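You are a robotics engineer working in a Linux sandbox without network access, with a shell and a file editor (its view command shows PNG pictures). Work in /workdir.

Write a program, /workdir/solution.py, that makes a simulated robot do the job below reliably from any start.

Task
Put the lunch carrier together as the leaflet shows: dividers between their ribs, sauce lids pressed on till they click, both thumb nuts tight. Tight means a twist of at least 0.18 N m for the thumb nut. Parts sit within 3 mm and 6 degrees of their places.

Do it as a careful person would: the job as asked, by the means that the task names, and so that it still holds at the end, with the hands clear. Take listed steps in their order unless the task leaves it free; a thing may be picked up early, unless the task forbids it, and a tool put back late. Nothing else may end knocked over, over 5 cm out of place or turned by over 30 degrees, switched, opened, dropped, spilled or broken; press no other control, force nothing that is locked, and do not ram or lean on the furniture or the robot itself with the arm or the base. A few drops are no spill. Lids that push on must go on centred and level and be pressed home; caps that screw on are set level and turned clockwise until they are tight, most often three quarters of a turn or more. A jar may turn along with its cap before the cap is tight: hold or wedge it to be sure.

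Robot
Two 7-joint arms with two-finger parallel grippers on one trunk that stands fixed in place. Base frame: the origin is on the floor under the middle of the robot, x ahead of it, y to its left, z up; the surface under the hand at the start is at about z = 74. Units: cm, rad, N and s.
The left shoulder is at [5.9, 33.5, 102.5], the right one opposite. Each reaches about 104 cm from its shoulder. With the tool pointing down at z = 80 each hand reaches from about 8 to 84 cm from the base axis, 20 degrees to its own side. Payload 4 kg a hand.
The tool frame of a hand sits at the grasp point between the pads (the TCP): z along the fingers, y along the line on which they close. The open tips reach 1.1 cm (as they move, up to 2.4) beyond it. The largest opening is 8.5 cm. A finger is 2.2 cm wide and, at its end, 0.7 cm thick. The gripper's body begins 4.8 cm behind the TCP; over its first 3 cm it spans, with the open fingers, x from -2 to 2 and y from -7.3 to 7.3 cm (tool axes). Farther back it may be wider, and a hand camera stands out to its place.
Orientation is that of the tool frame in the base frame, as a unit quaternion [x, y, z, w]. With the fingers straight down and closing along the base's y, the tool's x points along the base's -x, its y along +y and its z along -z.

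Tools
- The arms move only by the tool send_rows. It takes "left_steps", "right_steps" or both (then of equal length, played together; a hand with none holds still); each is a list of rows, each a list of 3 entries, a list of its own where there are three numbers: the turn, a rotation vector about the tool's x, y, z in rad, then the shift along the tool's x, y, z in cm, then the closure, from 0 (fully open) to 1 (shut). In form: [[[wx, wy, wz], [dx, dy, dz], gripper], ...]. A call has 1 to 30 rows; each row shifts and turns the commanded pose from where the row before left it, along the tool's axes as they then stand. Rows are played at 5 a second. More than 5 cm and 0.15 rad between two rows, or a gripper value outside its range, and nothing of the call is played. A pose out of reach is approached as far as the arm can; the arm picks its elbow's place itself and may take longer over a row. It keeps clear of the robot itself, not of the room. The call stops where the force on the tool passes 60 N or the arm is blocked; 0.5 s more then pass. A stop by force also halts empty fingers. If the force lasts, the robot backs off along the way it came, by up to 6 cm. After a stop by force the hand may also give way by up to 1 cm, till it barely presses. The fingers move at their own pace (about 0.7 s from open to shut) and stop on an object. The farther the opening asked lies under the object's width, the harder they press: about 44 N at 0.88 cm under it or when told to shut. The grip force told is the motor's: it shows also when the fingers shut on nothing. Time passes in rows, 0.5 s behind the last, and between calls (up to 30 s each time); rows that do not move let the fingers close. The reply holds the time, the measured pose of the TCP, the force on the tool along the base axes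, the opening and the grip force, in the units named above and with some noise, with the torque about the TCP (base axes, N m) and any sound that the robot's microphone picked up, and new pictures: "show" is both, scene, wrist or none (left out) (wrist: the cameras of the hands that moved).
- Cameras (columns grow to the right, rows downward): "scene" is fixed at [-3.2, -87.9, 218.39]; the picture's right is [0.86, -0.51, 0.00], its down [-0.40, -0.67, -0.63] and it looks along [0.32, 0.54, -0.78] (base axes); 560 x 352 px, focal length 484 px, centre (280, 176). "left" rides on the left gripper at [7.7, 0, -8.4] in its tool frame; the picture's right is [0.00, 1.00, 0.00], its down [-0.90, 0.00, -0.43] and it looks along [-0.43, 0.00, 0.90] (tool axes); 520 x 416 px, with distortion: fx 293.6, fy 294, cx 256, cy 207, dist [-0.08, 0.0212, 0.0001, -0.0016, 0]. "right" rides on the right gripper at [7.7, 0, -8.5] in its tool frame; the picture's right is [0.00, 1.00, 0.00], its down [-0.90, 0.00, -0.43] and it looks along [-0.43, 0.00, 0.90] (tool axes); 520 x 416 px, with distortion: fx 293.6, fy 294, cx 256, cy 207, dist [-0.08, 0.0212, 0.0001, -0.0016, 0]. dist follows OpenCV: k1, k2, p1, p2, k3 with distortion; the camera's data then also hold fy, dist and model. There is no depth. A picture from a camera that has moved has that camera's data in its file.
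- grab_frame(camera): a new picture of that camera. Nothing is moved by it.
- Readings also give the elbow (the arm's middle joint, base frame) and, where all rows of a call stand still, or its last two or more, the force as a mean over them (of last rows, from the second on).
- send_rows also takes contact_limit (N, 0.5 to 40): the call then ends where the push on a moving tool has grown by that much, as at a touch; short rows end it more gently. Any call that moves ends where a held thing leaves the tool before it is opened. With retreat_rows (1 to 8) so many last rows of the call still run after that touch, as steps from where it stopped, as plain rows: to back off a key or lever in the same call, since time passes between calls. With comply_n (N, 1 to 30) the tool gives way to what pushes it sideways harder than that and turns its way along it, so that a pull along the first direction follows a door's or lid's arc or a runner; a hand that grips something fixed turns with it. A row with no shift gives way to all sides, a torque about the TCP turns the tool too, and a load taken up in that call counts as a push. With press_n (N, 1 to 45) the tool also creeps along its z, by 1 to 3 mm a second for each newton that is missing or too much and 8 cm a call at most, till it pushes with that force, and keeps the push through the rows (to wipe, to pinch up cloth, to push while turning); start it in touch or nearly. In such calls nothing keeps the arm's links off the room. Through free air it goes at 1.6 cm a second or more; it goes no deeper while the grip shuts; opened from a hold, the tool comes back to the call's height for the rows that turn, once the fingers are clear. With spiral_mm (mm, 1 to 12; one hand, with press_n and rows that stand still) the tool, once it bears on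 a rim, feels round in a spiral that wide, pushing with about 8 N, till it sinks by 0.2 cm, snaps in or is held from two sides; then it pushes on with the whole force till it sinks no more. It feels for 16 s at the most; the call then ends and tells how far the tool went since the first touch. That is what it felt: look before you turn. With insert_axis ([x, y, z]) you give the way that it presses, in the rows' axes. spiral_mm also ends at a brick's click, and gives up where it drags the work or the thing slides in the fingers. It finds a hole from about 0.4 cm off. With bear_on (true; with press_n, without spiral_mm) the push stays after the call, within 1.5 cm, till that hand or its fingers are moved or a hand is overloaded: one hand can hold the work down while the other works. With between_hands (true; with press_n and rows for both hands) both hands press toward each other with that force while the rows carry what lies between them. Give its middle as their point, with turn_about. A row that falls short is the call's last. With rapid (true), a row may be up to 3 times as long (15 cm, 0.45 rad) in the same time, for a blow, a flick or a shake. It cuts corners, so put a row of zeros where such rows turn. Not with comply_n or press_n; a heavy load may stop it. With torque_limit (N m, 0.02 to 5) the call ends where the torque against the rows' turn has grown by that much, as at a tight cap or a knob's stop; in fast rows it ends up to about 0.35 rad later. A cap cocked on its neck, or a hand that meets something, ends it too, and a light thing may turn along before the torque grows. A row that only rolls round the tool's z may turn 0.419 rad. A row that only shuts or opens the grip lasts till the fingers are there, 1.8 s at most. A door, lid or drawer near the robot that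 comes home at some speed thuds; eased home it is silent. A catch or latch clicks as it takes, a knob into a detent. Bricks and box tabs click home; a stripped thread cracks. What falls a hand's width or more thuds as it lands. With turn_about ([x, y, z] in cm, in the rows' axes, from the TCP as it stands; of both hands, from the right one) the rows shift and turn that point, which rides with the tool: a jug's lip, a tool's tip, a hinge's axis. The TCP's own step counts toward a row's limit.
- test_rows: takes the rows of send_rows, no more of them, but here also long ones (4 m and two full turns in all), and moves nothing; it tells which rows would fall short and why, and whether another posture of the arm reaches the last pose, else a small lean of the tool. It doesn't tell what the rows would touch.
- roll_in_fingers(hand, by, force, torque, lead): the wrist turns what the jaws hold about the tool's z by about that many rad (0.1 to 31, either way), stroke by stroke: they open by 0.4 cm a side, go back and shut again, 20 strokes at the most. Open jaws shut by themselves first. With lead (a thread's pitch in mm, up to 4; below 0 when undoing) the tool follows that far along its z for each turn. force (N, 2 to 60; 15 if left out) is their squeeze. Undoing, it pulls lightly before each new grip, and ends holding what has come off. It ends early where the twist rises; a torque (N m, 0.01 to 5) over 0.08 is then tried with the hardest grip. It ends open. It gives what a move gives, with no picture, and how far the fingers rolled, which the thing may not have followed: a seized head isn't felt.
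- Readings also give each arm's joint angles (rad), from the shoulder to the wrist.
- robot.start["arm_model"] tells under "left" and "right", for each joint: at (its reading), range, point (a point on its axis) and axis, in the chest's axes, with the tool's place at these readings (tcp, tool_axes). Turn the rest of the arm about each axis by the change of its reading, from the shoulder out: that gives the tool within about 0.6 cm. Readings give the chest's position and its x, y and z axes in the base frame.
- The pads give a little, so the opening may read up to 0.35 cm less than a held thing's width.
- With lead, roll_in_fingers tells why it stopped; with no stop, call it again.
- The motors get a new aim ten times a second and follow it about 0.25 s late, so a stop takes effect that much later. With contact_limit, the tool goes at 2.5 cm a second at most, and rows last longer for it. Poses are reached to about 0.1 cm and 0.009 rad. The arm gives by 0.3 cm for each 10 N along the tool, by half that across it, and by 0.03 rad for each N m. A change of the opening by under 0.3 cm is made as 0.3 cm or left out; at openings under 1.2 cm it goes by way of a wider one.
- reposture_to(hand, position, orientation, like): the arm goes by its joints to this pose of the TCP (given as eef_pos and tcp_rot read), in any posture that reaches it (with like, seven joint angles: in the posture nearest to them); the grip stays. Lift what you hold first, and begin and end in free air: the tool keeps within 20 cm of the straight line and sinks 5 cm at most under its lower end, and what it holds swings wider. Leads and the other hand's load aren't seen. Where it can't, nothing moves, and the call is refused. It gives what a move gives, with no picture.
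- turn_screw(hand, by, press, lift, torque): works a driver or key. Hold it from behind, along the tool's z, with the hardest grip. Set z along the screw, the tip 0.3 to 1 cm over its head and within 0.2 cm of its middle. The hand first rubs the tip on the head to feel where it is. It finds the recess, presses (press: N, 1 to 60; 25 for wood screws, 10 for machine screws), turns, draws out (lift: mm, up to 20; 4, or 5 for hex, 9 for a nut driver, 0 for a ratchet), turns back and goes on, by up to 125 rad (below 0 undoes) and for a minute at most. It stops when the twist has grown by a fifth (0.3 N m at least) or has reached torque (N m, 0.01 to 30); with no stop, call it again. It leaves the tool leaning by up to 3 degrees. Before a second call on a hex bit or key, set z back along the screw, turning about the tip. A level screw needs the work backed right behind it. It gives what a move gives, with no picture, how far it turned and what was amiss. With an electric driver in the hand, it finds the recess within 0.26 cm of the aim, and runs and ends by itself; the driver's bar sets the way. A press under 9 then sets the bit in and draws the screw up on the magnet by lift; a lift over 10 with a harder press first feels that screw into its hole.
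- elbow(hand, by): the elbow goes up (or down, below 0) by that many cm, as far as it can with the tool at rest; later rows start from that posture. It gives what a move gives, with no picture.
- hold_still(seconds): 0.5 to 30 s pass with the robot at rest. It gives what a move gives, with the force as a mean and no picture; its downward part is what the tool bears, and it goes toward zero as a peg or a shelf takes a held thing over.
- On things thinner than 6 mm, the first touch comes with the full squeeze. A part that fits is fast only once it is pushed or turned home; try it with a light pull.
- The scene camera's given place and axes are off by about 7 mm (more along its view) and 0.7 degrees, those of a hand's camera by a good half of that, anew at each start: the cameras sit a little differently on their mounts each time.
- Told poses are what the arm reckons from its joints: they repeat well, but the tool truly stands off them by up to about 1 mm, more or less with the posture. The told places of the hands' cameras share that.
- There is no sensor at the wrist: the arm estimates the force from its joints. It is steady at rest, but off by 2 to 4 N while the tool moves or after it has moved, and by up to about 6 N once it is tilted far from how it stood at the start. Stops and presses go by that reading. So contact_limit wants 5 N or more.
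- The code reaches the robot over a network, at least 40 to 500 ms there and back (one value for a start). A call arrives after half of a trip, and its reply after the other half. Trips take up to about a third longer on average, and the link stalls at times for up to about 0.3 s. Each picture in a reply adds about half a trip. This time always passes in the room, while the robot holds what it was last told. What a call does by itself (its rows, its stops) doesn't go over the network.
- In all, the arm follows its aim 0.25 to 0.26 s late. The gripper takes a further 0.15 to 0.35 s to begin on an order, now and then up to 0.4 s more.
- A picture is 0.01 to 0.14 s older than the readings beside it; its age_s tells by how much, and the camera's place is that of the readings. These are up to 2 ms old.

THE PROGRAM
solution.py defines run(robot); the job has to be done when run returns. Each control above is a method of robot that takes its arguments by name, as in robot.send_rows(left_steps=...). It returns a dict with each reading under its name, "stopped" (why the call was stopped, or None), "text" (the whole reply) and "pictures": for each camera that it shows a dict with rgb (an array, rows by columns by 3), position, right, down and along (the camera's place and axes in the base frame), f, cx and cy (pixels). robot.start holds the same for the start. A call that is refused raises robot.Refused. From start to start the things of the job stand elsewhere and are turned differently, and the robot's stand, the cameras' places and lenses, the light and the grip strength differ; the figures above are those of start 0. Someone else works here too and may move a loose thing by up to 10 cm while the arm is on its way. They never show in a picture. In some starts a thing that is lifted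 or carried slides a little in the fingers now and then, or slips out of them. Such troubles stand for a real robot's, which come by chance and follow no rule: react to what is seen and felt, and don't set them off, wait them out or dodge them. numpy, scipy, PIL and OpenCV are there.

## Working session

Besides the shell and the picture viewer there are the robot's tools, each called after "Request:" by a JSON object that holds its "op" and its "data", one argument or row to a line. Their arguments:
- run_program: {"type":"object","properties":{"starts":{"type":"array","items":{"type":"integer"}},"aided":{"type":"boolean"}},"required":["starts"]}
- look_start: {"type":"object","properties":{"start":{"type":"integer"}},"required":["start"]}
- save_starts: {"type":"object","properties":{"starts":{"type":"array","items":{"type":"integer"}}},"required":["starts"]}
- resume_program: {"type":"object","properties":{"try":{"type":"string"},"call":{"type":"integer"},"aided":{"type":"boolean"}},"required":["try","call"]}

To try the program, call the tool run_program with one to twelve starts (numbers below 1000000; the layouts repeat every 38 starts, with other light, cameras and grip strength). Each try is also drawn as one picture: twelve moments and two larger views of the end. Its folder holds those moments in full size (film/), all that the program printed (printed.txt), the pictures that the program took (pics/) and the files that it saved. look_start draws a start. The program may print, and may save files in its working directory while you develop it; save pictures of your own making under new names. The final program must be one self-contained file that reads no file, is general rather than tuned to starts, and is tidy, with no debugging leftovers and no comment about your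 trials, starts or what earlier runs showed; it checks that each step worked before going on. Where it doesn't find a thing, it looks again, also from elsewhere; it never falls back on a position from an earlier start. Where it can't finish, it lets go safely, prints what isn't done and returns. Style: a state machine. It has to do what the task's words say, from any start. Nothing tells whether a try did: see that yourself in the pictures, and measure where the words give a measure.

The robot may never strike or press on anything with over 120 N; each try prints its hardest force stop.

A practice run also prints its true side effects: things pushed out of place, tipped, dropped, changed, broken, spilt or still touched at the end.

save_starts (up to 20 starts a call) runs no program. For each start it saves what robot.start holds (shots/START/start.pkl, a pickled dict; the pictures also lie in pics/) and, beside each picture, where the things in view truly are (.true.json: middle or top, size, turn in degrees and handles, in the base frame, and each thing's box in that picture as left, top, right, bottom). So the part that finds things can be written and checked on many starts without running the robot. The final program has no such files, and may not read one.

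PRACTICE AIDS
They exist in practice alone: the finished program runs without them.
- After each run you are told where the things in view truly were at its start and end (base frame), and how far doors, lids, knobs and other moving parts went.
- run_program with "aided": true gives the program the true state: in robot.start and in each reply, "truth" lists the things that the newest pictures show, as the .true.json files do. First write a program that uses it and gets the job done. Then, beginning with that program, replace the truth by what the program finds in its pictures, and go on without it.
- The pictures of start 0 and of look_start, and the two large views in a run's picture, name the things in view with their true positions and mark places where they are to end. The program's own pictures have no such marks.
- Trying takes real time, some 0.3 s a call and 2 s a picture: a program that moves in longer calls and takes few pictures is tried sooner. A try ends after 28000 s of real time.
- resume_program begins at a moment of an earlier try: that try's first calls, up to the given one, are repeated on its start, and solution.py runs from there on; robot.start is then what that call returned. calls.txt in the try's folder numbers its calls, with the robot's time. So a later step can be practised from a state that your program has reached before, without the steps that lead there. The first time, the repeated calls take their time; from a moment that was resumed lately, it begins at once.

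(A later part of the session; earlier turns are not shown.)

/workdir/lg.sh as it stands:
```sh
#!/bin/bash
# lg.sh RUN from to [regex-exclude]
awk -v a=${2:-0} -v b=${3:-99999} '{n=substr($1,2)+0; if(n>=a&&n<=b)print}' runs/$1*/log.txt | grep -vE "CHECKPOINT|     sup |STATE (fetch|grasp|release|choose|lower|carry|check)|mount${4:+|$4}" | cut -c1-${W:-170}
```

Request:
{"op": "run_program", "data": {
  "starts": [76,77,78,79,86,90,106,107,108,109,112,113],
  "aided": true
}}

```text
start 76: the program ran to its end; ended at 1417 s after 656 calls; force stops 0; side effects: none; picture: runs/028_start76/film.png
truly, at the start (base frame, cm): lunch carrier frame middle [61.8, 9.0, 83.8], turned -6.0 degrees; blue enamel pot middle [71.0, 29.5, 77.5], turned -45.0 degrees; steel pot lid middle [72.4, -11.1, 75.6], turned -90.0 degrees; pot divider middle [61.9, -25.6, 76.5], turned -90.0 degrees; white enamel pot middle [49.2, 47.1, 77.5], turned 120.0 degrees; steel pot lid middle [72.4, -25.6, 75.6], turned -90.0 degrees; pot divider middle [56.4, -25.6, 76.5], turned -90.0 degrees; red enamel pot middle [71.0, 44.2, 77.5], turned -45.0 degrees; steel pot lid middle [58.6, -11.1, 75.6], turned -90.0 degrees; yellow sauce cup middle [58.2, 33.0, 76.1], turned -90.0 degrees; orange sauce cup middle [58.2, 25.8, 76.1], turned -90.0 degrees; handle bar middle [48.6, -12.6, 77.2], turned -90.0 degrees; yellow sauce lid middle [50.7, 25.8, 75.4], turned 180.0 degrees; thumb nut middle [51.3, -24.1, 75.6], turned 72.0 degrees; orange sauce lid middle [50.7, 33.0, 75.4], turned 180.0 degrees; thumb nut middle [49.4, -30.9, 75.6], turned -180.0 degrees
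truly, at the end (base frame, cm): lunch carrier frame middle [53.5, 6.9, 83.8], turned -51.0 degrees; blue enamel pot middle [53.6, 7.0, 77.2], turned -51.0 degrees; steel pot lid middle [53.5, 7.0, 90.9], turned -110.0 degrees; white enamel pot middle [53.5, 7.0, 83.0], turned 129.0 degrees; steel pot lid middle [53.5, 7.0, 85.2], turned -69.0 degrees; red enamel pot middle [53.5, 6.9, 88.7], turned -51.0 degrees; steel pot lid middle [53.6, 7.0, 79.4], turned -84.0 degrees; yellow sauce cup middle [55.1, 5.1, 87.7], turned -49.0 degrees; orange sauce cup middle [52.0, 8.9, 87.7], turned -163.0 degrees; handle bar middle [53.6, 6.9, 94.1], turned -51.0 degrees; yellow sauce lid middle [55.1, 5.1, 89.2], turned -124.0 degrees; thumb nut middle [49.4, 12.1, 92.9], turned 95.0 degrees; orange sauce lid middle [51.9, 8.9, 89.2], turned -88.0 degrees; thumb nut middle [57.7, 1.8, 92.9], turned 35.0 degrees; enamel pot board middle [62.7, 37.0, 74.4], turned -90.0 degrees
The lunch carrier is put together.

start 77: the program ran to its end; ended at 1526 s after 607 calls; force stops 0; side effects: none; picture: runs/028_start77/film.png
truly, at the start (base frame, cm): lunch carrier frame middle [67.6, 13.8, 83.8], turned 11.0 degrees; blue enamel pot middle [70.6, 35.2, 77.5], turned -52.0 degrees; steel pot lid middle [72.8, -6.4, 75.6], turned -93.0 degrees; pot divider middle [61.6, -20.4, 76.5], turned -93.0 degrees; white enamel pot middle [49.8, 55.2, 77.5], turned 44.0 degrees; steel pot lid middle [70.2, -21.3, 75.6], turned -116.0 degrees; pot divider middle [56.1, -20.1, 76.5], turned -93.0 degrees; red enamel pot middle [77.4, 50.6, 77.5], turned 170.0 degrees; steel pot lid middle [59.1, -5.7, 75.6], turned -93.0 degrees; yellow sauce cup middle [58.3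, 40.3, 76.1], turned -97.0 degrees; orange sauce cup middle [57.4, 33.1, 76.1], turned -97.0 degrees; handle bar middle [49.0, -6.7, 77.2], turned -93.0 degrees; yellow sauce lid middle [50.0, 34.0, 75.4], turned 173.0 degrees; thumb nut middle [49.2, -19.3, 75.6], turned 177.0 degrees; orange sauce lid middle [50.9, 41.2, 75.4], turned 173.0 degrees; thumb nut middle [48.9, -25.0, 75.6], turned 177.0 degrees
truly, at the end (base frame, cm): lunch carrier frame middle [49.9, 11.0, 83.8], turned -51.0 degrees; blue enamel pot middle [49.9, 11.1, 77.2], turned -51.0 degrees; white enamel pot middle [49.9, 11.1, 83.0], turned 129.0 degrees; steel pot lid middle [50.0, 11.1, 85.2], turned -92.0 degrees; red enamel pot middle [49.9, 11.1, 88.7], turned 129.0 degrees; steel pot lid middle [49.9, 11.1, 79.4], turned -96.0 degrees; yellow sauce cup middle [51.5, 9.1, 87.7], turned -89.0 degrees; orange sauce cup middle [48.3, 12.9, 87.7], turned -91.0 degrees; yellow sauce lid middle [51.5, 9.1, 89.1], turned -107.0 degrees; orange sauce lid middle [48.3, 12.9, 89.1], turned -107.0 degrees; enamel pot board middle [63.3, 43.7, 74.4], turned -97.0 degrees
Setback with the lid: it has been moved
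The lunch carrier is put together.

start 78: the program ran to its end; ended at 1856 s after 875 calls; force stops 0; side effects: none; picture: runs/028_start78/film.png
truly, at the start (base frame, cm): lunch carrier frame middle [69.2, 15.4, 83.8], turned 170.0 degrees; blue enamel pot middle [73.7, 31.0, 77.5], turned -168.0 degrees; steel pot lid middle [75.4, -6.3, 75.6], turned -89.0 degrees; pot divider middle [65.1, -21.0, 76.5], turned -89.0 degrees; white enamel pot middle [48.6, 55.3, 77.5], turned -161.0 degrees; steel pot lid middle [75.6, -20.8, 75.6], turned -89.0 degrees; pot divider middle [59.6, -21.0, 76.5], turned -89.0 degrees; red enamel pot middle [70.0, 49.2, 77.5], turned -45.0 degrees; steel pot lid middle [61.6, -6.5, 75.6], turned -89.0 degrees; yellow sauce cup middle [57.3, 37.9, 76.1], turned -90.0 degrees; orange sauce cup middle [51.4, 7.9, 75.3], turned 80.0 degrees; handle bar middle [51.6, -8.2, 77.2], turned -89.0 degrees; yellow sauce lid middle [49.8, 30.7, 75.4], turned -180.0 degrees; thumb nut middle [52.6, -20.6, 75.6], turned -179.0 degrees; orange sauce lid middle [49.8, 37.9, 75.4], turned -180.0 degrees; thumb nut middle [52.7, -26.4, 75.6], turned -179.0 degrees
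truly, at the end (base frame, cm): lunch carrier frame middle [53.1, 10.0, 83.8], turned 144.0 degrees; blue enamel pot middle [53.0, 10.0, 77.2], turned -36.0 degrees; steel pot lid middle [53.2, 10.0, 90.9], turned -91.0 degrees; white enamel pot middle [53.0, 10.1, 83.0], turned 144.0 degrees; steel pot lid middle [53.0, 10.1, 85.2], turned -47.0 degrees; red enamel pot middle [53.1, 9.9, 88.7], turned -36.0 degrees; steel pot lid middle [52.9, 10.0, 79.4], turned -66.0 degrees; yellow sauce cup middle [55.1, 8.4, 87.7], turned -68.0 degrees; orange sauce cup middle [51.2, 11.3, 87.7], turned 25.0 degrees; handle bar middle [53.1, 9.9, 94.1], turned -36.0 degrees; yellow sauce lid middle [55.1, 8.4, 89.1], turned -87.0 degrees; orange sauce lid middle [51.2, 11.3, 89.2], turned -89.0 degrees; thumb nut middle [58.4, 6.1, 92.9], turned 51.0 degrees; enamel pot board middle [61.8, 41.9, 74.4], turned -90.0 degrees
Setback with the blue pot: it does not go in
Setback with the divider: it slipped out of the fingers
Setback with the divider: it slipped out of the fingers
Setback with the orange cap: it is not where it was
Setback with the lid: it has been moved
Setback with the lid: it slipped out of the fingers
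Setback with the bar: it does not go in
Setback with the carrier: the fingers did not close on the nut
Setback with the carrier: the carrier has moved
The lunch carrier is put together.

start 79: the program ran to its end; ended at 1408 s after 652 calls; force stops 0; side effects: none; picture: runs/028_start79/film.png
truly, at the start (base frame, cm): lunch carrier frame middle [67.0, 10.7, 83.8], turned -92.0 degrees; blue enamel pot middle [80.4, 26.8, 77.5], turned 171.0 degrees; steel pot lid middle [78.5, -12.3, 75.6], turned -96.0 degrees; pot divider middle [66.6, -25.6, 76.5], turned -96.0 degrees; white enamel pot middle [59.4, 44.2, 77.5], turned -45.0 degrees; steel pot lid middle [77.1, -26.7, 75.6], turned -96.0 degrees; pot divider middle [61.1, -25.1, 76.5], turned -96.0 degrees; red enamel pot middle [79.7, 44.6, 77.5], turned -151.0 degrees; steel pot lid middle [64.8, -10.9, 75.6], turned -96.0 degrees; yellow sauce cup middle [63.2, 33.0, 76.1], turned -90.0 degrees; orange sauce cup middle [57.0, 15.7, 75.3], turned 66.0 degrees; handle bar middle [54.7, -11.4, 77.2], turned -96.0 degrees; yellow sauce lid middle [55.7, 25.8, 75.4], turned 180.0 degrees; thumb nut middle [54.2, -23.9, 75.6], turned 174.0 degrees; orange sauce lid middle [55.7, 33.0, 75.4], turned 180.0 degrees; thumb nut middle [53.6, -29.6, 75.6], turned 174.0 degrees
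truly, at the end (base frame, cm): lunch carrier frame middle [55.0, 6.2, 83.8], turned -46.0 degrees; blue enamel pot middle [54.9, 6.2, 77.3], turned 134.0 degrees; steel pot lid middle [55.0, 6.1, 90.9], turned -76.0 degrees; white enamel pot middle [54.9, 6.2, 83.0], turned -45.0 degrees; steel pot lid middle [54.9, 6.2, 85.2], turned -77.0 degrees; red enamel pot middle [54.9, 6.1, 88.7], turned -45.0 degrees; steel pot lid middle [54.9, 6.1, 79.4], turned -87.0 degrees; yellow sauce cup middle [56.7, 4.5, 87.7], turned -46.0 degrees; orange sauce cup middle [53.2, 8.0, 87.7], turned -38.0 degrees; handle bar middle [55.0, 6.0, 94.1], turned -45.0 degrees; yellow sauce lid middle [56.7, 4.4, 89.1], turned -121.0 degrees; thumb nut middle [50.3, 10.9, 93.0], turned -77.0 degrees; orange sauce lid middle [53.3, 7.9, 89.2], turned -100.0 degrees; thumb nut middle [59.6, 1.4, 92.9], turned -28.0 degrees; enamel pot board middle [67.7, 37.0, 74.4], turned -90.0 degrees
Setback with the frame: it slipped out of the fingers
Setback with the lid: it slipped out of the fingers
The lunch carrier is put together.

start 86: the program ran to its end; ended at 1305 s after 603 calls; force stops 0; side effects: none; picture: runs/028_start86/film.png
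truly, at the start (base frame, cm): lunch carrier frame middle [70.3, 9.1, 83.8], turned -127.0 degrees; blue enamel pot middle [71.0, 29.5, 77.5], turned -45.0 degrees; steel pot lid middle [72.7, -10.5, 75.6], turned -90.0 degrees; pot divider middle [62.2, -25.0, 76.5], turned -90.0 degrees; white enamel pot middle [52.1, 47.5, 77.5], turned 70.0 degrees; steel pot lid middle [72.7, -25.0, 75.6], turned -90.0 degrees; pot divider middle [56.7, -25.0, 76.5], turned -90.0 degrees; red enamel pot middle [71.0, 44.2, 77.5], turned -45.0 degrees; steel pot lid middle [58.9, -10.5, 75.6], turned -90.0 degrees; yellow sauce cup middle [58.2, 33.0, 76.1], turned -90.0 degrees; orange sauce cup middle [58.2, 25.8, 76.1], turned -90.0 degrees; handle bar middle [48.9, -12.0, 77.2], turned -90.0 degrees; yellow sauce lid middle [50.7, 25.8, 75.4], turned 180.0 degrees; thumb nut middle [51.7, -25.1, 75.6], turned 139.0 degrees; orange sauce lid middle [50.7, 33.0, 75.4], turned 180.0 degrees; thumb nut middle [49.9, -31.9, 75.6], turned -134.0 degrees
truly, at the end (base frame, cm): lunch carrier frame middle [52.1, 8.5, 83.8], turned -47.0 degrees; blue enamel pot middle [52.0, 8.5, 77.2], turned -47.0 degrees; white enamel pot middle [52.1, 8.5, 83.0], turned 133.0 degrees; steel pot lid middle [52.1, 8.6, 85.2], turned -62.0 degrees; red enamel pot middle [52.1, 8.6, 88.7], turned -47.0 degrees; steel pot lid middle [52.1, 8.5, 79.4], turned -82.0 degrees; yellow sauce cup middle [53.7, 6.8, 87.7], turned -80.0 degrees; orange sauce cup middle [50.4, 10.4, 87.7], turned -78.0 degrees; handle bar middle [52.1, 8.5, 94.1], turned -47.0 degrees; yellow sauce lid middle [53.8, 6.8, 89.2], turned -105.0 degrees; orange sauce lid middle [50.4, 10.4, 89.2], turned -87.0 degrees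; enamel pot board middle [62.7, 37.0, 74.4], turned -90.0 degrees
Setback with the lid: it has been moved
The lunch carrier is put together.

start 90: the program ran to its end; ended at 1427 s after 594 calls; force stops 0; side effects: none; picture: runs/028_start90/film.png
truly, at the start (base frame, cm): lunch carrier frame middle [69.8, 6.0, 83.8], turned 18.0 degrees; blue enamel pot middle [71.7, 30.2, 77.5], turned -48.0 degrees; steel pot lid middle [73.3, -12.0, 75.6], turned -91.0 degrees; pot divider middle [62.4, -26.3, 76.5], turned -91.0 degrees; white enamel pot middle [52.7, 48.6, 77.5], turned 59.0 degrees; steel pot lid middle [72.9, -26.5, 75.6], turned -91.0 degrees; pot divider middle [56.9, -26.2, 76.5], turned -91.0 degrees; red enamel pot middle [72.4, 44.9, 77.5], turned -48.0 degrees; steel pot lid middle [59.5, -11.7, 75.6], turned -91.0 degrees; yellow sauce cup middle [56.9, 33.4, 76.1], turned -91.0 degrees; orange sauce cup middle [58.7, 27.1, 76.1], turned -93.0 degrees; handle bar middle [49.4, -13.0, 77.2], turned -91.0 degrees; yellow sauce lid middle [50.5, 26.1, 75.4], turned -148.0 degrees; thumb nut middle [50.0, -25.5, 75.6], turned 179.0 degrees; orange sauce lid middle [51.6, 34.7, 75.4], turned 177.0 degrees; thumb nut middle [49.8, -31.3, 75.6], turned 179.0 degrees
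truly, at the end (base frame, cm): lunch carrier frame middle [52.8, 7.0, 83.8], turned -47.0 degrees; blue enamel pot middle [52.9, 7.0, 77.2], turned -47.0 degrees; steel pot lid middle [52.9, 7.1, 90.9], turned -97.0 degrees; white enamel pot middle [52.9, 7.1, 83.0], turned 133.0 degrees; steel pot lid middle [52.9, 7.1, 85.2], turned -67.0 degrees; red enamel pot middle [52.9, 7.0, 88.7], turned -47.0 degrees; steel pot lid middle [53.0, 7.1, 79.4], turned -93.0 degrees; yellow sauce cup middle [54.5, 5.3, 87.7], turned -108.0 degrees; orange sauce cup middle [51.2, 8.8, 87.7], turned -81.0 degrees; handle bar middle [52.9, 7.0, 94.1], turned -48.0 degrees; yellow sauce lid middle [54.5, 5.2, 89.1], turned -75.0 degrees; orange sauce lid middle [51.2, 8.8, 89.2], turned -92.0 degrees; enamel pot board middle [63.8, 38.1, 74.4], turned -93.0 degrees
Setback with the yellow cap: it is not where it was
Setback with the orange cap: it is not where it was
The lunch carrier is put together.

start 106: the program ran to its end; ended at 1578 s after 642 calls; force stops 0; side effects: none; picture: runs/028_start106/film.png
truly, at the start (base frame, cm): lunch carrier frame middle [62.4, 7.9, 83.8], turned -81.0 degrees; blue enamel pot middle [71.0, 30.1, 77.5], turned -45.0 degrees; steel pot lid middle [73.8, -10.1, 75.6], turned -144.0 degrees; pot divider middle [62.2, -25.0, 76.5], turned -90.0 degrees; white enamel pot middle [53.2, 52.3, 77.5], turned -84.0 degrees; steel pot lid middle [72.7, -25.0, 75.6], turned -90.0 degrees; pot divider middle [56.7, -25.0, 76.5], turned -90.0 degrees; red enamel pot middle [71.0, 44.8, 77.5], turned -45.0 degrees; steel pot lid middle [58.9, -10.5, 75.6], turned -90.0 degrees; yellow sauce cup middle [54.3, 39.6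, 76.1], turned -62.0 degrees; orange sauce cup middle [51.0, 12.3, 75.3], turned 147.0 degrees; handle bar middle [48.9, -12.0, 77.2], turned -90.0 degrees; yellow sauce lid middle [50.7, 26.4, 75.4], turned 180.0 degrees; thumb nut middle [49.7, -24.5, 75.6], turned 180.0 degrees; orange sauce lid middle [50.7, 33.6, 75.4], turned 180.0 degrees; thumb nut middle [49.7, -30.3, 75.6], turned 180.0 degrees
truly, at the end (base frame, cm): lunch carrier frame middle [51.8, 8.1, 83.8], turned -52.0 degrees; blue enamel pot middle [51.8, 8.1, 77.2], turned -52.0 degrees; steel pot lid middle [51.9, 8.1, 90.9], turned -162.0 degrees; white enamel pot middle [51.9, 8.1, 83.0], turned -52.0 degrees; steel pot lid middle [52.0, 8.1, 85.2], turned -70.0 degrees; red enamel pot middle [51.9, 8.1, 88.7], turned -52.0 degrees; steel pot lid middle [51.9, 8.0, 79.4], turned -85.0 degrees; yellow sauce cup middle [53.3, 6.1, 87.7], turned -52.0 degrees; orange sauce cup middle [50.3, 10.0, 87.7], turned 76.0 degrees; handle bar middle [51.9, 8.0, 94.1], turned -52.0 degrees; yellow sauce lid middle [53.3, 6.1, 89.1], turned -124.0 degrees; thumb nut middle [47.8, 13.2, 92.9], turned -164.0 degrees; orange sauce lid middle [50.3, 10.0, 89.1], turned -101.0 degrees; enamel pot board middle [62.7, 37.6, 74.4], turned -90.0 degrees
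Setback with the orange cup: it has been moved
The lunch carrier is put together.

start 107: the program ran to its end; ended at 1328 s after 572 calls; force stops 0; side effects: none; picture: runs/028_start107/film.png
truly, at the start (base frame, cm): lunch carrier frame middle [61.6, 2.4, 83.8], turned -10.0 degrees; blue enamel pot middle [71.0, 24.5, 77.5], turned -45.0 degrees; steel pot lid middle [74.7, -14.4, 75.6], turned -125.0 degrees; pot divider middle [64.1, -31.0, 76.5], turned -85.0 degrees; white enamel pot middle [47.5, 44.7, 77.5], turned -59.0 degrees; steel pot lid middle [74.6, -30.2, 75.6], turned -85.0 degrees; pot divider middle [58.6, -31.5, 76.5], turned -85.0 degrees; red enamel pot middle [71.0, 39.2, 77.5], turned -45.0 degrees; steel pot lid middle [59.6, -16.8, 75.6], turned -85.0 degrees; yellow sauce cup middle [58.2, 28.0, 76.1], turned -90.0 degrees; orange sauce cup middle [58.2, 20.8, 76.1], turned -90.0 degrees; handle bar middle [49.8, -19.1, 77.2], turned -85.0 degrees; yellow sauce lid middle [50.7, 20.8, 75.4], turned 180.0 degrees; thumb nut middle [51.6, -31.5, 75.6], turned -175.0 degrees; orange sauce lid middle [50.7, 28.0, 75.4], turned 180.0 degrees; thumb nut middle [52.1, -37.3, 75.6], turned -175.0 degrees
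truly, at the end (base frame, cm): lunch carrier frame middle [53.7, 2.2, 83.8], turned -48.0 degrees; blue enamel pot middle [53.7, 2.3, 77.2], turned -49.0 degrees; steel pot lid middle [53.8, 2.3, 90.9], turned -143.0 degrees; white enamel pot middle [53.6, 2.2, 83.0], turned -48.0 degrees; steel pot lid middle [53.7, 2.2, 85.2], turned -55.0 degrees; red enamel pot middle [53.7, 2.3, 88.7], turned -48.0 degrees; steel pot lid middle [53.7, 2.2, 79.4], turned -89.0 degrees; yellow sauce cup middle [55.4, 0.5, 87.7], turned -82.0 degrees; orange sauce cup middle [52.1, 4.1, 87.7], turned -80.0 degrees; handle bar middle [53.7, 2.2, 94.1], turned -49.0 degrees; yellow sauce lid middle [55.4, 0.5, 89.1], turned -126.0 degrees; thumb nut middle [58.0, -2.7, 92.9], turned 33.0 degrees; orange sauce lid middle [52.1, 4.1, 89.1], turned -93.0 degrees; thumb nut middle [49.3, 7.2, 92.9], turned -144.0 degrees; enamel pot board middle [62.7, 32.0, 74.4], turned -90.0 degrees
The lunch carrier is put together.

start 108: the program ran to its end; ended at 1315 s after 598 calls; force stops 0; side effects: none; picture: runs/028_start108/film.png
truly, at the start (base frame, cm): lunch carrier frame middle [67.0, 8.4, 83.8], turned 29.0 degrees; blue enamel pot middle [71.0, 29.5, 77.5], turned -45.0 degrees; steel pot lid middle [75.1, -9.9, 75.6], turned -29.0 degrees; pot divider middle [62.8, -25.6, 76.5], turned -92.0 degrees; white enamel pot middle [53.9, 48.5, 77.5], turned 84.0 degrees; steel pot lid middle [73.3, -25.9, 75.6], turned -92.0 degrees; pot divider middle [57.3, -25.5, 76.5], turned -92.0 degrees; red enamel pot middle [71.0, 44.2, 77.5], turned -45.0 degrees; steel pot lid middle [59.9, -11.0, 75.6], turned -92.0 degrees; yellow sauce cup middle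 [58.2, 33.0, 76.1], turned -90.0 degrees; orange sauce cup middle [58.2, 25.8, 76.1], turned -90.0 degrees; handle bar middle [49.9, -12.2, 77.2], turned -92.0 degrees; yellow sauce lid middle [50.7, 25.8, 75.4], turned 180.0 degrees; thumb nut middle [50.3, -24.8, 75.6], turned 178.0 degrees; orange sauce lid middle [50.7, 33.0, 75.4], turned 180.0 degrees; thumb nut middle [50.2, -30.6, 75.6], turned 178.0 degrees
truly, at the end (base frame, cm): lunch carrier frame middle [51.9, 7.1, 83.8], turned -49.0 degrees; blue enamel pot middle [51.8, 7.1, 77.2], turned -48.0 degrees; steel pot lid middle [51.9, 7.2, 90.9], turned -20.0 degrees; white enamel pot middle [51.9, 7.2, 83.0], turned 131.0 degrees; steel pot lid middle [51.9, 7.2, 85.2], turned -62.0 degrees; red enamel pot middle [51.8, 7.2, 88.7], turned -48.0 degrees; steel pot lid middle [51.8, 7.1, 79.4], turned -92.0 degrees; yellow sauce cup middle [53.6, 5.4, 87.7], turned -48.0 degrees; orange sauce cup middle [50.2, 8.9, 87.7], turned -80.0 degrees; handle bar middle [51.9, 7.1, 94.1], turned -48.0 degrees; yellow sauce lid middle [53.6, 5.4, 89.1], turned -123.0 degrees; thumb nut middle [56.2, 2.2, 92.9], turned -20.0 degrees; orange sauce lid middle [50.2, 8.9, 89.2], turned -96.0 degrees; thumb nut middle [47.5, 12.1, 92.9], turned -149.0 degrees; enamel pot board middle [62.7, 37.0, 74.4], turned -90.0 degrees
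The lunch carrier is put together.

start 109: the program ran to its end; ended at 1366 s after 598 calls; force stops 0; side effects: none; picture: runs/028_start109/film.png
truly, at the start (base frame, cm): lunch carrier frame middle [70.7, -1.1, 83.8], turned 154.0 degrees; blue enamel pot middle [71.0, 19.5, 77.5], turned -45.0 degrees; steel pot lid middle [73.2, -21.6, 75.6], turned -91.0 degrees; pot divider middle [62.5, -36.0, 76.5], turned -91.0 degrees; white enamel pot middle [48.6, 38.0, 77.5], turned 93.0 degrees; steel pot lid middle [71.7, -36.7, 75.6], turned -165.0 degrees; pot divider middle [57.0, -35.9, 76.5], turned -91.0 degrees; red enamel pot middle [71.0, 34.2, 77.5], turned -45.0 degrees; steel pot lid middle [59.4, -21.4, 75.6], turned -91.0 degrees; yellow sauce cup middle [58.2, 23.0, 76.1], turned -90.0 degrees; orange sauce cup middle [52.8, -7.2, 75.3], turned -102.0 degrees; handle bar middle [49.3, -22.8, 77.2], turned -91.0 degrees; yellow sauce lid middle [49.5, 15.3, 75.4], turned -103.0 degrees; thumb nut middle [50.0, -35.4, 75.6], turned 179.0 degrees; orange sauce lid middle [50.7, 23.0, 75.4], turned 180.0 degrees; thumb nut middle [48.5, -40.7, 75.6], turned 37.0 degrees
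truly, at the end (base frame, cm): lunch carrier frame middle [57.8, 0.0, 83.8], turned 132.0 degrees; blue enamel pot middle [57.8, 0.0, 77.2], turned -48.0 degrees; white enamel pot middle [57.8, 0.0, 83.0], turned 132.0 degrees; steel pot lid middle [57.8, 0.1, 85.2], turned -139.0 degrees; red enamel pot middle [57.8, 0.0, 88.7], turned -48.0 degrees; steel pot lid middle [57.8, 0.0, 79.4], turned -98.0 degrees; yellow sauce cup middle [59.5, -1.8, 87.7], turned -59.0 degrees; orange sauce cup middle [56.2, 1.7, 87.7], turned -17.0 degrees; handle bar middle [57.8, 0.0, 94.1], turned -49.0 degrees; yellow sauce lid middle [59.5, -1.8, 89.1], turned -37.0 degrees; orange sauce lid middle [56.2, 1.7, 89.1], turned -96.0 degrees; pot lid board middle [63.1, -29.0, 75.1], turned -91.0 degrees; enamel pot board middle [62.7, 27.0, 74.4], turned -90.0 degrees
Setback with the lid: it has been moved
The lunch carrier is put together.

start 112: the program ran to its end; ended at 1634 s after 656 calls; force stops 0; side effects: none; picture: runs/028_start112/film.png
truly, at the start (base frame, cm): lunch carrier frame middle [66.3, 1.6, 83.8], turned -82.0 degrees; blue enamel pot middle [70.4, 24.6, 77.5], turned -45.0 degrees; steel pot lid middle [72.5, -16.6, 75.6], turned -90.0 degrees; pot divider middle [62.0, -31.1, 76.5], turned -90.0 degrees; white enamel pot middle [48.8, 42.8, 77.5], turned -148.0 degrees; steel pot lid middle [72.5, -31.1, 75.6], turned -90.0 degrees; pot divider middle [56.5, -31.2, 76.5], turned -90.0 degrees; red enamel pot middle [70.4, 39.3, 77.5], turned -45.0 degrees; steel pot lid middle [58.7, -16.6, 75.6], turned -90.0 degrees; yellow sauce cup middle [56.4, 28.6, 76.1], turned -97.0 degrees; orange sauce cup middle [51.7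, 2.8, 75.3], turned -76.0 degrees; handle bar middle [47.0, -16.8, 77.2], turned -108.0 degrees; yellow sauce lid middle [50.1, 20.9, 75.4], turned 180.0 degrees; thumb nut middle [49.5, -30.7, 75.6], turned -180.0 degrees; orange sauce lid middle [50.1, 28.1, 75.4], turned 180.0 degrees; thumb nut middle [49.6, -36.5, 75.6], turned -180.0 degrees
truly, at the end (base frame, cm): lunch carrier frame middle [54.0, 2.9, 83.8], turned -49.0 degrees; blue enamel pot middle [53.9, 2.9, 77.2], turned -49.0 degrees; steel pot lid middle [54.0, 3.0, 90.9], turned -109.0 degrees; white enamel pot middle [54.0, 2.9, 83.0], turned -49.0 degrees; steel pot lid middle [54.1, 2.9, 85.2], turned -61.0 degrees; red enamel pot middle [54.0, 2.9, 88.7], turned -49.0 degrees; steel pot lid middle [53.9, 2.9, 79.4], turned -90.0 degrees; yellow sauce cup middle [55.6, 1.2, 87.7], turned -56.0 degrees; orange sauce cup middle [52.4, 4.9, 87.7], turned -160.0 degrees; handle bar middle [54.1, 2.8, 94.1], turned -49.0 degrees; yellow sauce lid middle [55.6, 1.2, 89.1], turned -125.0 degrees; thumb nut middle [58.3, -2.1, 92.9], turned -6.0 degrees; orange sauce lid middle [52.4, 4.9, 89.1], turned -95.0 degrees; thumb nut middle [49.7, 7.9, 92.9], turned -162.0 degrees; enamel pot board middle [62.1, 32.1, 74.4], turned -90.0 degrees; pot lid board middle [62.5, -24.1, 75.1], turned -90.0 degrees
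The lunch carrier is put together.

start 113: the program ran to its end; ended at 1441 s after 598 calls; force stops 0; side effects: none; picture: runs/028_start113/film.png
truly, at the start (base frame, cm): lunch carrier frame middle [62.2, 16.1, 83.8], turned -175.0 degrees; blue enamel pot middle [69.8, 35.3, 77.5], turned -47.0 degrees; steel pot lid middle [73.7, -6.5, 75.6], turned -91.0 degrees; pot divider middle [62.8, -20.7, 76.5], turned -91.0 degrees; white enamel pot middle [50.5, 57.7, 77.5], turned 58.0 degrees; steel pot lid middle [73.3, -20.1, 75.6], turned -19.0 degrees; pot divider middle [57.3, -20.6, 76.5], turned -91.0 degrees; red enamel pot middle [70.3, 49.9, 77.5], turned -47.0 degrees; steel pot lid middle [59.9, -6.2, 75.6], turned -91.0 degrees; yellow sauce cup middle [57.1, 39.3, 76.1], turned -92.0 degrees; orange sauce cup middle [56.8, 32.1, 76.1], turned -92.0 degrees; handle bar middle [49.8, -7.4, 77.2], turned -91.0 degrees; yellow sauce lid middle [49.3, 32.4, 75.4], turned 178.0 degrees; thumb nut middle [50.4, -19.9, 75.6], turned 179.0 degrees; orange sauce lid middle [49.6, 39.6, 75.4], turned 178.0 degrees; thumb nut middle [50.2, -25.7, 75.6], turned 179.0 degrees
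truly, at the end (base frame, cm): lunch carrier frame middle [50.0, 10.2, 83.8], turned 132.0 degrees; blue enamel pot middle [50.1, 10.3, 77.2], turned -48.0 degrees; steel pot lid middle [50.1, 10.4, 90.9], turned -90.0 degrees; white enamel pot middle [50.0, 10.3, 83.0], turned 133.0 degrees; steel pot lid middle [50.1, 10.3, 85.2], turned 5.0 degrees; red enamel pot middle [50.1, 10.3, 88.7], turned -48.0 degrees; steel pot lid middle [50.1, 10.4, 79.4], turned -91.0 degrees; yellow sauce cup middle [51.8, 8.6, 87.7], turned -51.0 degrees; orange sauce cup middle [48.5, 12.1, 87.7], turned -167.0 degrees; handle bar middle [50.0, 10.3, 94.1], turned -48.0 degrees; yellow sauce lid middle [51.8, 8.5, 89.2], turned -106.0 degrees; thumb nut middle [54.5, 5.4, 92.9], turned 23.0 degrees; orange sauce lid middle [48.5, 12.1, 89.2], turned -94.0 degrees; thumb nut middle [45.6, 15.1, 92.9], turned -151.0 degrees; enamel pot board middle [61.8, 43.1, 74.4], turned -92.0 degrees
Setback with the orange cap: it has been moved
The lunch carrier is put together.
```

```bash
cd /workdir; export OMP_NUM_THREADS=1; cat ver.py; python ver.py 028
```

```text
"""last seen true place of each part relative to the frame"""
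from fits import *
for d in sorted(glob.glob(f'runs/{sys.argv[1]}_start*')):
    seen={}
    for m in rd(d+'/views.pk'):
        T=m['truth'] or []; fr=[x for x in T if 'frame' in x['name']]
        if not fr: continue
        F=level(*fr[0]['centre'][:2],74,fr[0]['yaw']*DEG)
        for x in T:
            k=kind_of(x['name'])
            if not k or k=='frame': continue
            p=apply(inv(F),x['centre'])
            if np.hypot(*p[:2])>8: continue
            nom={'pot':[(0,0,3.23+i*5.77) for i in range(3)],'lid':[(0,0,5.42+i*5.77) for i in range(3)],'divider':[(0,0,2.53+i*5.77) for i in range(2)],'cup':[(s*2.4,0,13.7) for s in(1,-1)],'cap':[(s*2.4,0,15.12) for s in(1,-1)],'bar':[(0,0,20.15)],'nut':[(s*6.6,0,18.92) for s in(1,-1)]}[k]
            e=p-np.array(nom); i=np.linalg.norm(e,axis=1).argmin()
            if np.linalg.norm(e[i])<1.5: seen[k,i]=(np.hypot(*e[i][:2]),e[i][2],x['tilt'],0 if k in ROUND else abs(wrap((x['yaw']-fr[0]['yaw'])*DEG,math.pi))/DEG)
    print(d[9:],len(seen),' '.join(f"{k}{i}:{a:.2f}/{z:+.1f}"+(f"/t{t}" if t>1 else '')+(f"/y{y:.0f}" if y>2.5 else '') for (k,i),(a,z,t,y) in seen.items() if a>.17 or abs(z)>.12 or t>1 or y>2.5))
start106 15 divider0:0.22/+0.1 lid1:0.22/+0.0
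start107 15 
start108 15 cup0:0.23/+0.0 cap0:0.23/-0.0
start109 15 
start112 15 nut0:0.07/+0.2
start113 15 divider1:0.20/-0.0 cup1:0.23/+0.0 cup0:0.18/+0.0 cap1:0.23/+0.1 cap0:0.18/+0.1 nut0:0.10/+0.2 nut1:0.05/+0.2
start76 15 
start77 15 divider1:0.22/-0.0 lid1:0.22/+0.0 cup0:0.23/+0.0 cap0:0.23/-0.0 nut1:0.02/+0.2
start78 15 lid0:0.20/-0.0 cup0:0.22/+0.0 cap0:0.21/+0.2
start79 15 divider0:0.20/+0.1 lid0:0.20/-0.0 divider1:0.20/-0.0
start86 15 
start90 15 lid0:0.20/-0.0
```

```bash
cd /workdir; for d in runs/028_start*; do echo "$d $(grep -E 'twist|STATE take_hold|SETBACK|stroke' $d/log.txt | awk '/STATE take_hold/{printf " | "} /twist/{printf "%s ", $3} /stroke/{printf "s%d ", $3} /SETBACK/{printf "!"}')" | cut -c6-420; done
```

```text
028_start106 ! | s100 s82 -0.12 -0.05 -0.08 -0.13 -0.08 -0.05 -0.06 -0.09 s34 s100 s99 s100 s51 -0.1 0.3  | s100 s99 s100 s98 -0.16 0.03 0.46  | s6 0.22 0.27 0.69 
028_start107  | s100 s100 s100 s100 s100 s51 0.36  | s100 s100 s99 s82 0.43  | s2 0.65 
028_start108  | s100 s100 s100 s100 s99 s92 0.45  | s100 s99 s100 s87 0.28 0.12 0.16 0.15 0.1 0.11 -0.05 -0.15 s34 s0 0.44  | s1 0.55 
028_start109 ! | s100 s100 s100 s100 s100 s38 0.68  | s99 s100 s100 s86 0.58  | s2 0.45 
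028_start112  | s100 s100 s100 s100 s100 s100 s49 0.3 0.55  | s23 -0.05 -0.04 0.02 0.0 0.0 0.05 0.01 0.03 s34 s23 0.03 0.03 -0.16 -0.04 -0.11 -0.11 0.02 -0.06 s33 s99 s23 -0.03 -0.02 0.02 -0.04 -0.12 -0.12 -0.07 -0.11 s34 s98 0.31  | s0 0.33 
028_start113 ! | s100 s100 s100 s100 s99 s100 s95 0.14 0.39  | s99 s100 s99 s100 s89 0.36  | s3 0.29 0.43 
028_start76  | s83 0.16 -0.02 0.05 0.02 0.02 -0.01 0.04 -0.05 s34 s99 s99 s100 s62 0.26 0.23 0.32  | s100 s20 0.02 0.02 0.08 0.07 0.1 0.09 -0.16 0.25 s33 s100 s99 s63 0.11 0.13 0.11 0.07 0.21 0.48  | s90 0.14 0.03 -0.31 -0.18 -0.12 -0.27 -0.41 0.0 s33 s7 0.16 0.23 0.27 0.26 0.21 0.39  | s30 0.29 0.13 0.23 0.21 0.2 0.34 
028_start77 ! | s99 s99 s100 s100 s100 s58 -0.01 0.23 0.53  | s100 s99 s99 s100 s94 0.33  | s15 0.11 0.08 0.25 0.46 
028_start78 !!!!!!! | s100 s58 -0.02 -0.11 -0.05 0.09 0.05 -0.03 -0.07 -0.17 s34 s99 s99 -0.06 -0.16 -0.07 -0.01 0.08 0.04 -0.14 -0.25 s34 s100 s31 0.3 0.22 0.12 0.08 0.11 0.07 0.11 0.31  | s99 s48 0.03 0.29 0.12 0.16 0.07 0.1 0.4  | s6 -0.05 0.06 0.1 -0.03 -0.09 -0.24 -0.09 0.08 s34 s99 !! | s100 s36 0.21 0.1 0.02 -0.04 -0.03 -0.03 -0.08 0.21 s33 s32 -0.02 0.1 0.01 -0.05 -0.17 -0.38 -0.05 0.18 s34 s32 0.22 0.04
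028_start79 !! | s100 s99 s100 s99 s100 s99 s58 -0.07 -0.05 0.19 0.4  | s100 s100 s99 s96 0.13 0.41  | s13 -0.28 -0.19 0.23 0.28 0.52 
028_start86 ! | s99 s100 s100 s100 s100 s60 0.18 0.34  | s100 s100 s99 s82 0.31  | s12 0.18 0.36 
028_start90 !! | s100 s100 s100 s100 s100 s53 -0.11 0.09 0.35  | s99 s99 s100 s90 0.55  | s7 0.31 
```

```bash
cd /workdir; W=150 ./lg.sh 028_start78 0 9999 "candidates|KEY|refit|site|last look|at grasp|  rel |press|touch|twist|ends|^(left|right|chest)" | awk '/SETBACK/{for(i=n-4;i<n;i++) if(i>last) print b[i]; print; c=7; last=n; b[n++]=$0; next} {b[n++]=$0; if(c>0){print; c--; last=n-1}}' | head -120
```

```text
[86]   held blue pot [-0.01  0.03 -0.  ] [-0.47 -0.16  0.19] 0.43
[88]   held blue pot [-0.01 -0.    0.  ] [-0.04 -0.05 -0.02] 0.43
[90]   settled [ 0.02 -0.02 14.8 ] [ 0.12  0.14 -0.1 ] [ 0.5  0.5 -1.8]
[93]   seated [ 0.08 -0.07  0.74] [ 1.2  1.  -0.6]
[93] SETBACK it does not go in
[93] STATE recover blue pot 210.6
[97]   held blue pot [0.   0.   0.71] [ 0.   -0.25 -0.87] 0.43
[99]   held blue pot [-0.01  0.01 -0.01] [-0.09 -0.1  -0.02] 0.43
[100]   settled [ 0.   -0.02 14.7 ] [ 0.18 -0.12  0.14] [2.1 1.7 0. ]
[103]   seated [-0.03  0.07  0.03] [0.6 2.3 7.3]
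[110] ==  divider right 8.52 1.50,-0.00,4.27 yaw 180.0 tilt 0.0 to 50.04,10.05,74.75 yaw 134.6 tilt 0.0
[120]    STOP send_rows stopped in row 5 (right hand): the held thing left the tool; the commanded pose is now the measured one
[120] SETBACK it slipped out of the fingers
[120] STATE recover divider 269.9
[122] STATE search divider 272.9
[128]   located divider 59.52,-20.89,75.56 yaw 90.8 tilt 11.4 0.68
[128] ==  divider right 8.54 1.50,-0.00,4.27 yaw 180.0 tilt 0.0 to 50.04,10.05,74.75 yaw 134.6 tilt 0.0
[138]   held divider [0. 0. 0.] [0. 0. 0.] 0.29
[140]   held divider [0. 0. 0.] [0. 0. 0.] 0.29
[143]   held divider [0. 0. 0.] [0. 0. 0.] 0.29
[207]   seated [ 0.03 -0.09  0.02] [0.  2.4 3.4]
[214] ==  divider right 4.35 1.50,-0.00,3.87 yaw 180.0 tilt 0.0 to 50.14,9.95,80.52 yaw -45.1 tilt 0.0
[225]   held divider [0. 0. 0.] [0. 0. 0.] 0.29
[226]    STOP send_rows stopped in row 11 (right hand): the held thing left the tool; the commanded pose is now the measured one
[226] SETBACK it slipped out of the fingers
[226] STATE recover divider 480.3
[228] STATE search divider 483.3
[234]   located divider 57.64,-5.06,74.71 yaw 129.3 tilt 0.3 0.61
[234] ==  divider right 4.35 1.50,-0.00,3.87 yaw 180.0 tilt 0.0 to 50.14,9.95,80.52 yaw -45.1 tilt 0.0
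[248]   held divider [0. 0. 0.] [0. 0. 0.] 0.29
[250]   held divider [0. 0. 0.] [0. 0. 0.] 0.29
[252]   held divider [0. 0. 0.] [0. 0. 0.] 0.29
[406]   settled [-0.02 -0.01  0.91] [-0.19  0.07 -0.13] [1.  1.  0.4]
[408]   seated [ 0.1   0.02 -0.1 ] [0.8 2.9 3.7]
[417]   short [ 0.04  0.03 -1.22] time_s: 827.3
[423] ==  orange cap left 5.27 -0.21,-0.21,2.57 yaw 45.0 tilt 0.0 to 48.51,11.68,88.35 yaw 135.0 tilt 0.0
[425] SETBACK it is not where it was
[425] STATE recover orange cap 844.3
[427] STATE search orange cap 847.5
[433]   located orange cap 49.77,37.93,74.72 yaw -3.0 tilt 1.8 0.69
[433] ==  orange cap left 4.67 -0.15,-0.26,2.57 yaw 60.0 tilt 0.0 to 48.51,11.68,88.35 yaw 135.0 tilt 0.0
[445]   held orange cap [-0.03  0.01 -0.01] [ 0.03  0.24 -0.  ] 4.12
[448]   held orange cap [-0.09  0.03  0.59] [-0.82 -1.8  -0.03] 4.12
[450]   held orange cap [ 0.04 -0.03 -0.06] [ 0.51 -0.39  0.02] 4.12
[455]   settled [ 0.06 -0.    0.88] [ 0.02 -0.38  0.36] [ 1.4  0.5 -1.2]
[457]   seated [-0.03  0.01 -0.03] [0.1 0.6 5.6]
[470] ==  lid right 6.06 -0.21,0.06,3.05 yaw -15.0 tilt 5.0 to 50.13,9.99,90.14 yaw 135.0 tilt 0.0
[477] SETBACK it has been moved
[477] STATE recover lid 943.5
[479] STATE search lid 946.6
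[485]   located lid 67.50,-7.74,74.73 yaw -3.0 tilt 0.3 0.7
[485] ==  lid right 4.38 0.00,0.00,2.96 yaw -75.0 tilt 0.0 to 50.13,9.99,90.14 yaw 135.0 tilt 0.0
[499]    STOP send_rows stopped in row 5 (right hand): the held thing left the tool; the commanded pose is now the measured one
[499] SETBACK it slipped out of the fingers
[499] STATE recover lid 984.8
[501] STATE search lid 987.9
[507]   located lid 67.55,-7.76,74.73 yaw -3.0 tilt 0.2 0.73
[507] ==  lid right 4.38 0.00,0.00,2.96 yaw -75.0 tilt 0.0 to 50.13,9.99,90.14 yaw 135.0 tilt 0.0
[517]   held lid [-0.02  0.01  0.02] [-0.16  0.55  0.  ] 1.97
[519]   held lid [ 0.01 -0.01 -0.01] [-0.05  0.08  0.  ] 1.97
[521]   held lid [-0. -0.  0.] [-0.02  0.06  0.  ] 1.97
[547]   held bar [-0.04 -0.01 -0.  ] [-0.08 -0.01  0.25] 1.57
[549]   held bar [ 0.04  0.02 -0.01] [-0.58  0.09 -0.17] 1.57
[550]   settled [0.02 0.03 2.29] [-0.    0.03 -0.2 ] [-0.3  0.9  1. ]
[552]   seated [-0.02  0.06  0.29] [ 1.1 -0.8  7.7]
[552] SETBACK it does not go in
[552] STATE recover bar 1081.9
[556]   held bar [-0.   -0.02  0.89] [ 0.36 -0.    0.1 ] 1.59
[558]   held bar [-0.04  0.01 -0.01] [-0.07  0.29  0.18] 1.59
[562]   settled [0.02 0.01 2.28] [ 0.06  0.3  -0.12] [ 1.3  0.8 -0.8]
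[564]   seated [ 0.01 -0.   -0.21] [-0.9  0.1  1.3]
[571] ==  nut right 3.79 0.00,0.00,2.84 yaw -75.0 tilt 0.0 to 54.67,5.38,92.21 yaw 135.0 tilt 0.0
[581]   held nut [ 0.02 -0.01 -0.02] [ 0.02 -0.33 -0.  ] 2.55
[735] STATE tighten None 1579.7
[738]   stroke 6.08 0.02 [-0.02  0.06 -0.01] [-0.1 -0.4  0.2] 2.61  True
[748]   stroke 34.11 0.23 [-0.56 -0.27  0.31] [ 0.6 -2.9 -0.4] 2.44  False
[751]   stroke 99.92 0.09 [ 0.32 -0.09  0.17] [ 2.  -3.1 -0.8] 2.55  False
[753] SETBACK the fingers did not close on the nut
[753] STATE recover None 1613.5
[757] STATE steady None 1620.1
[762]   rods [0.0, 0.0]
[762]   carrier 52.64,10.09,73.95 yaw 145.7 tilt 0.1
[762] SETBACK the carrier has moved
[762] STATE recover None 1632.5
[762] STATE steady None 1632.5
[766] STATE take_hold None 1639.2
[766]   brace 2.86 46.70,14.33,94.44 yaw 135.0 tilt 35.0
[770]   holds left 3.13 [ 0.6  0.6 -1.8]
[773] STATE tighten None 1655.4
[776]   stroke 100.0 0.31 [-0.13  0.76  0.28] [1.9 1.4 0.3] 2.61  False
```

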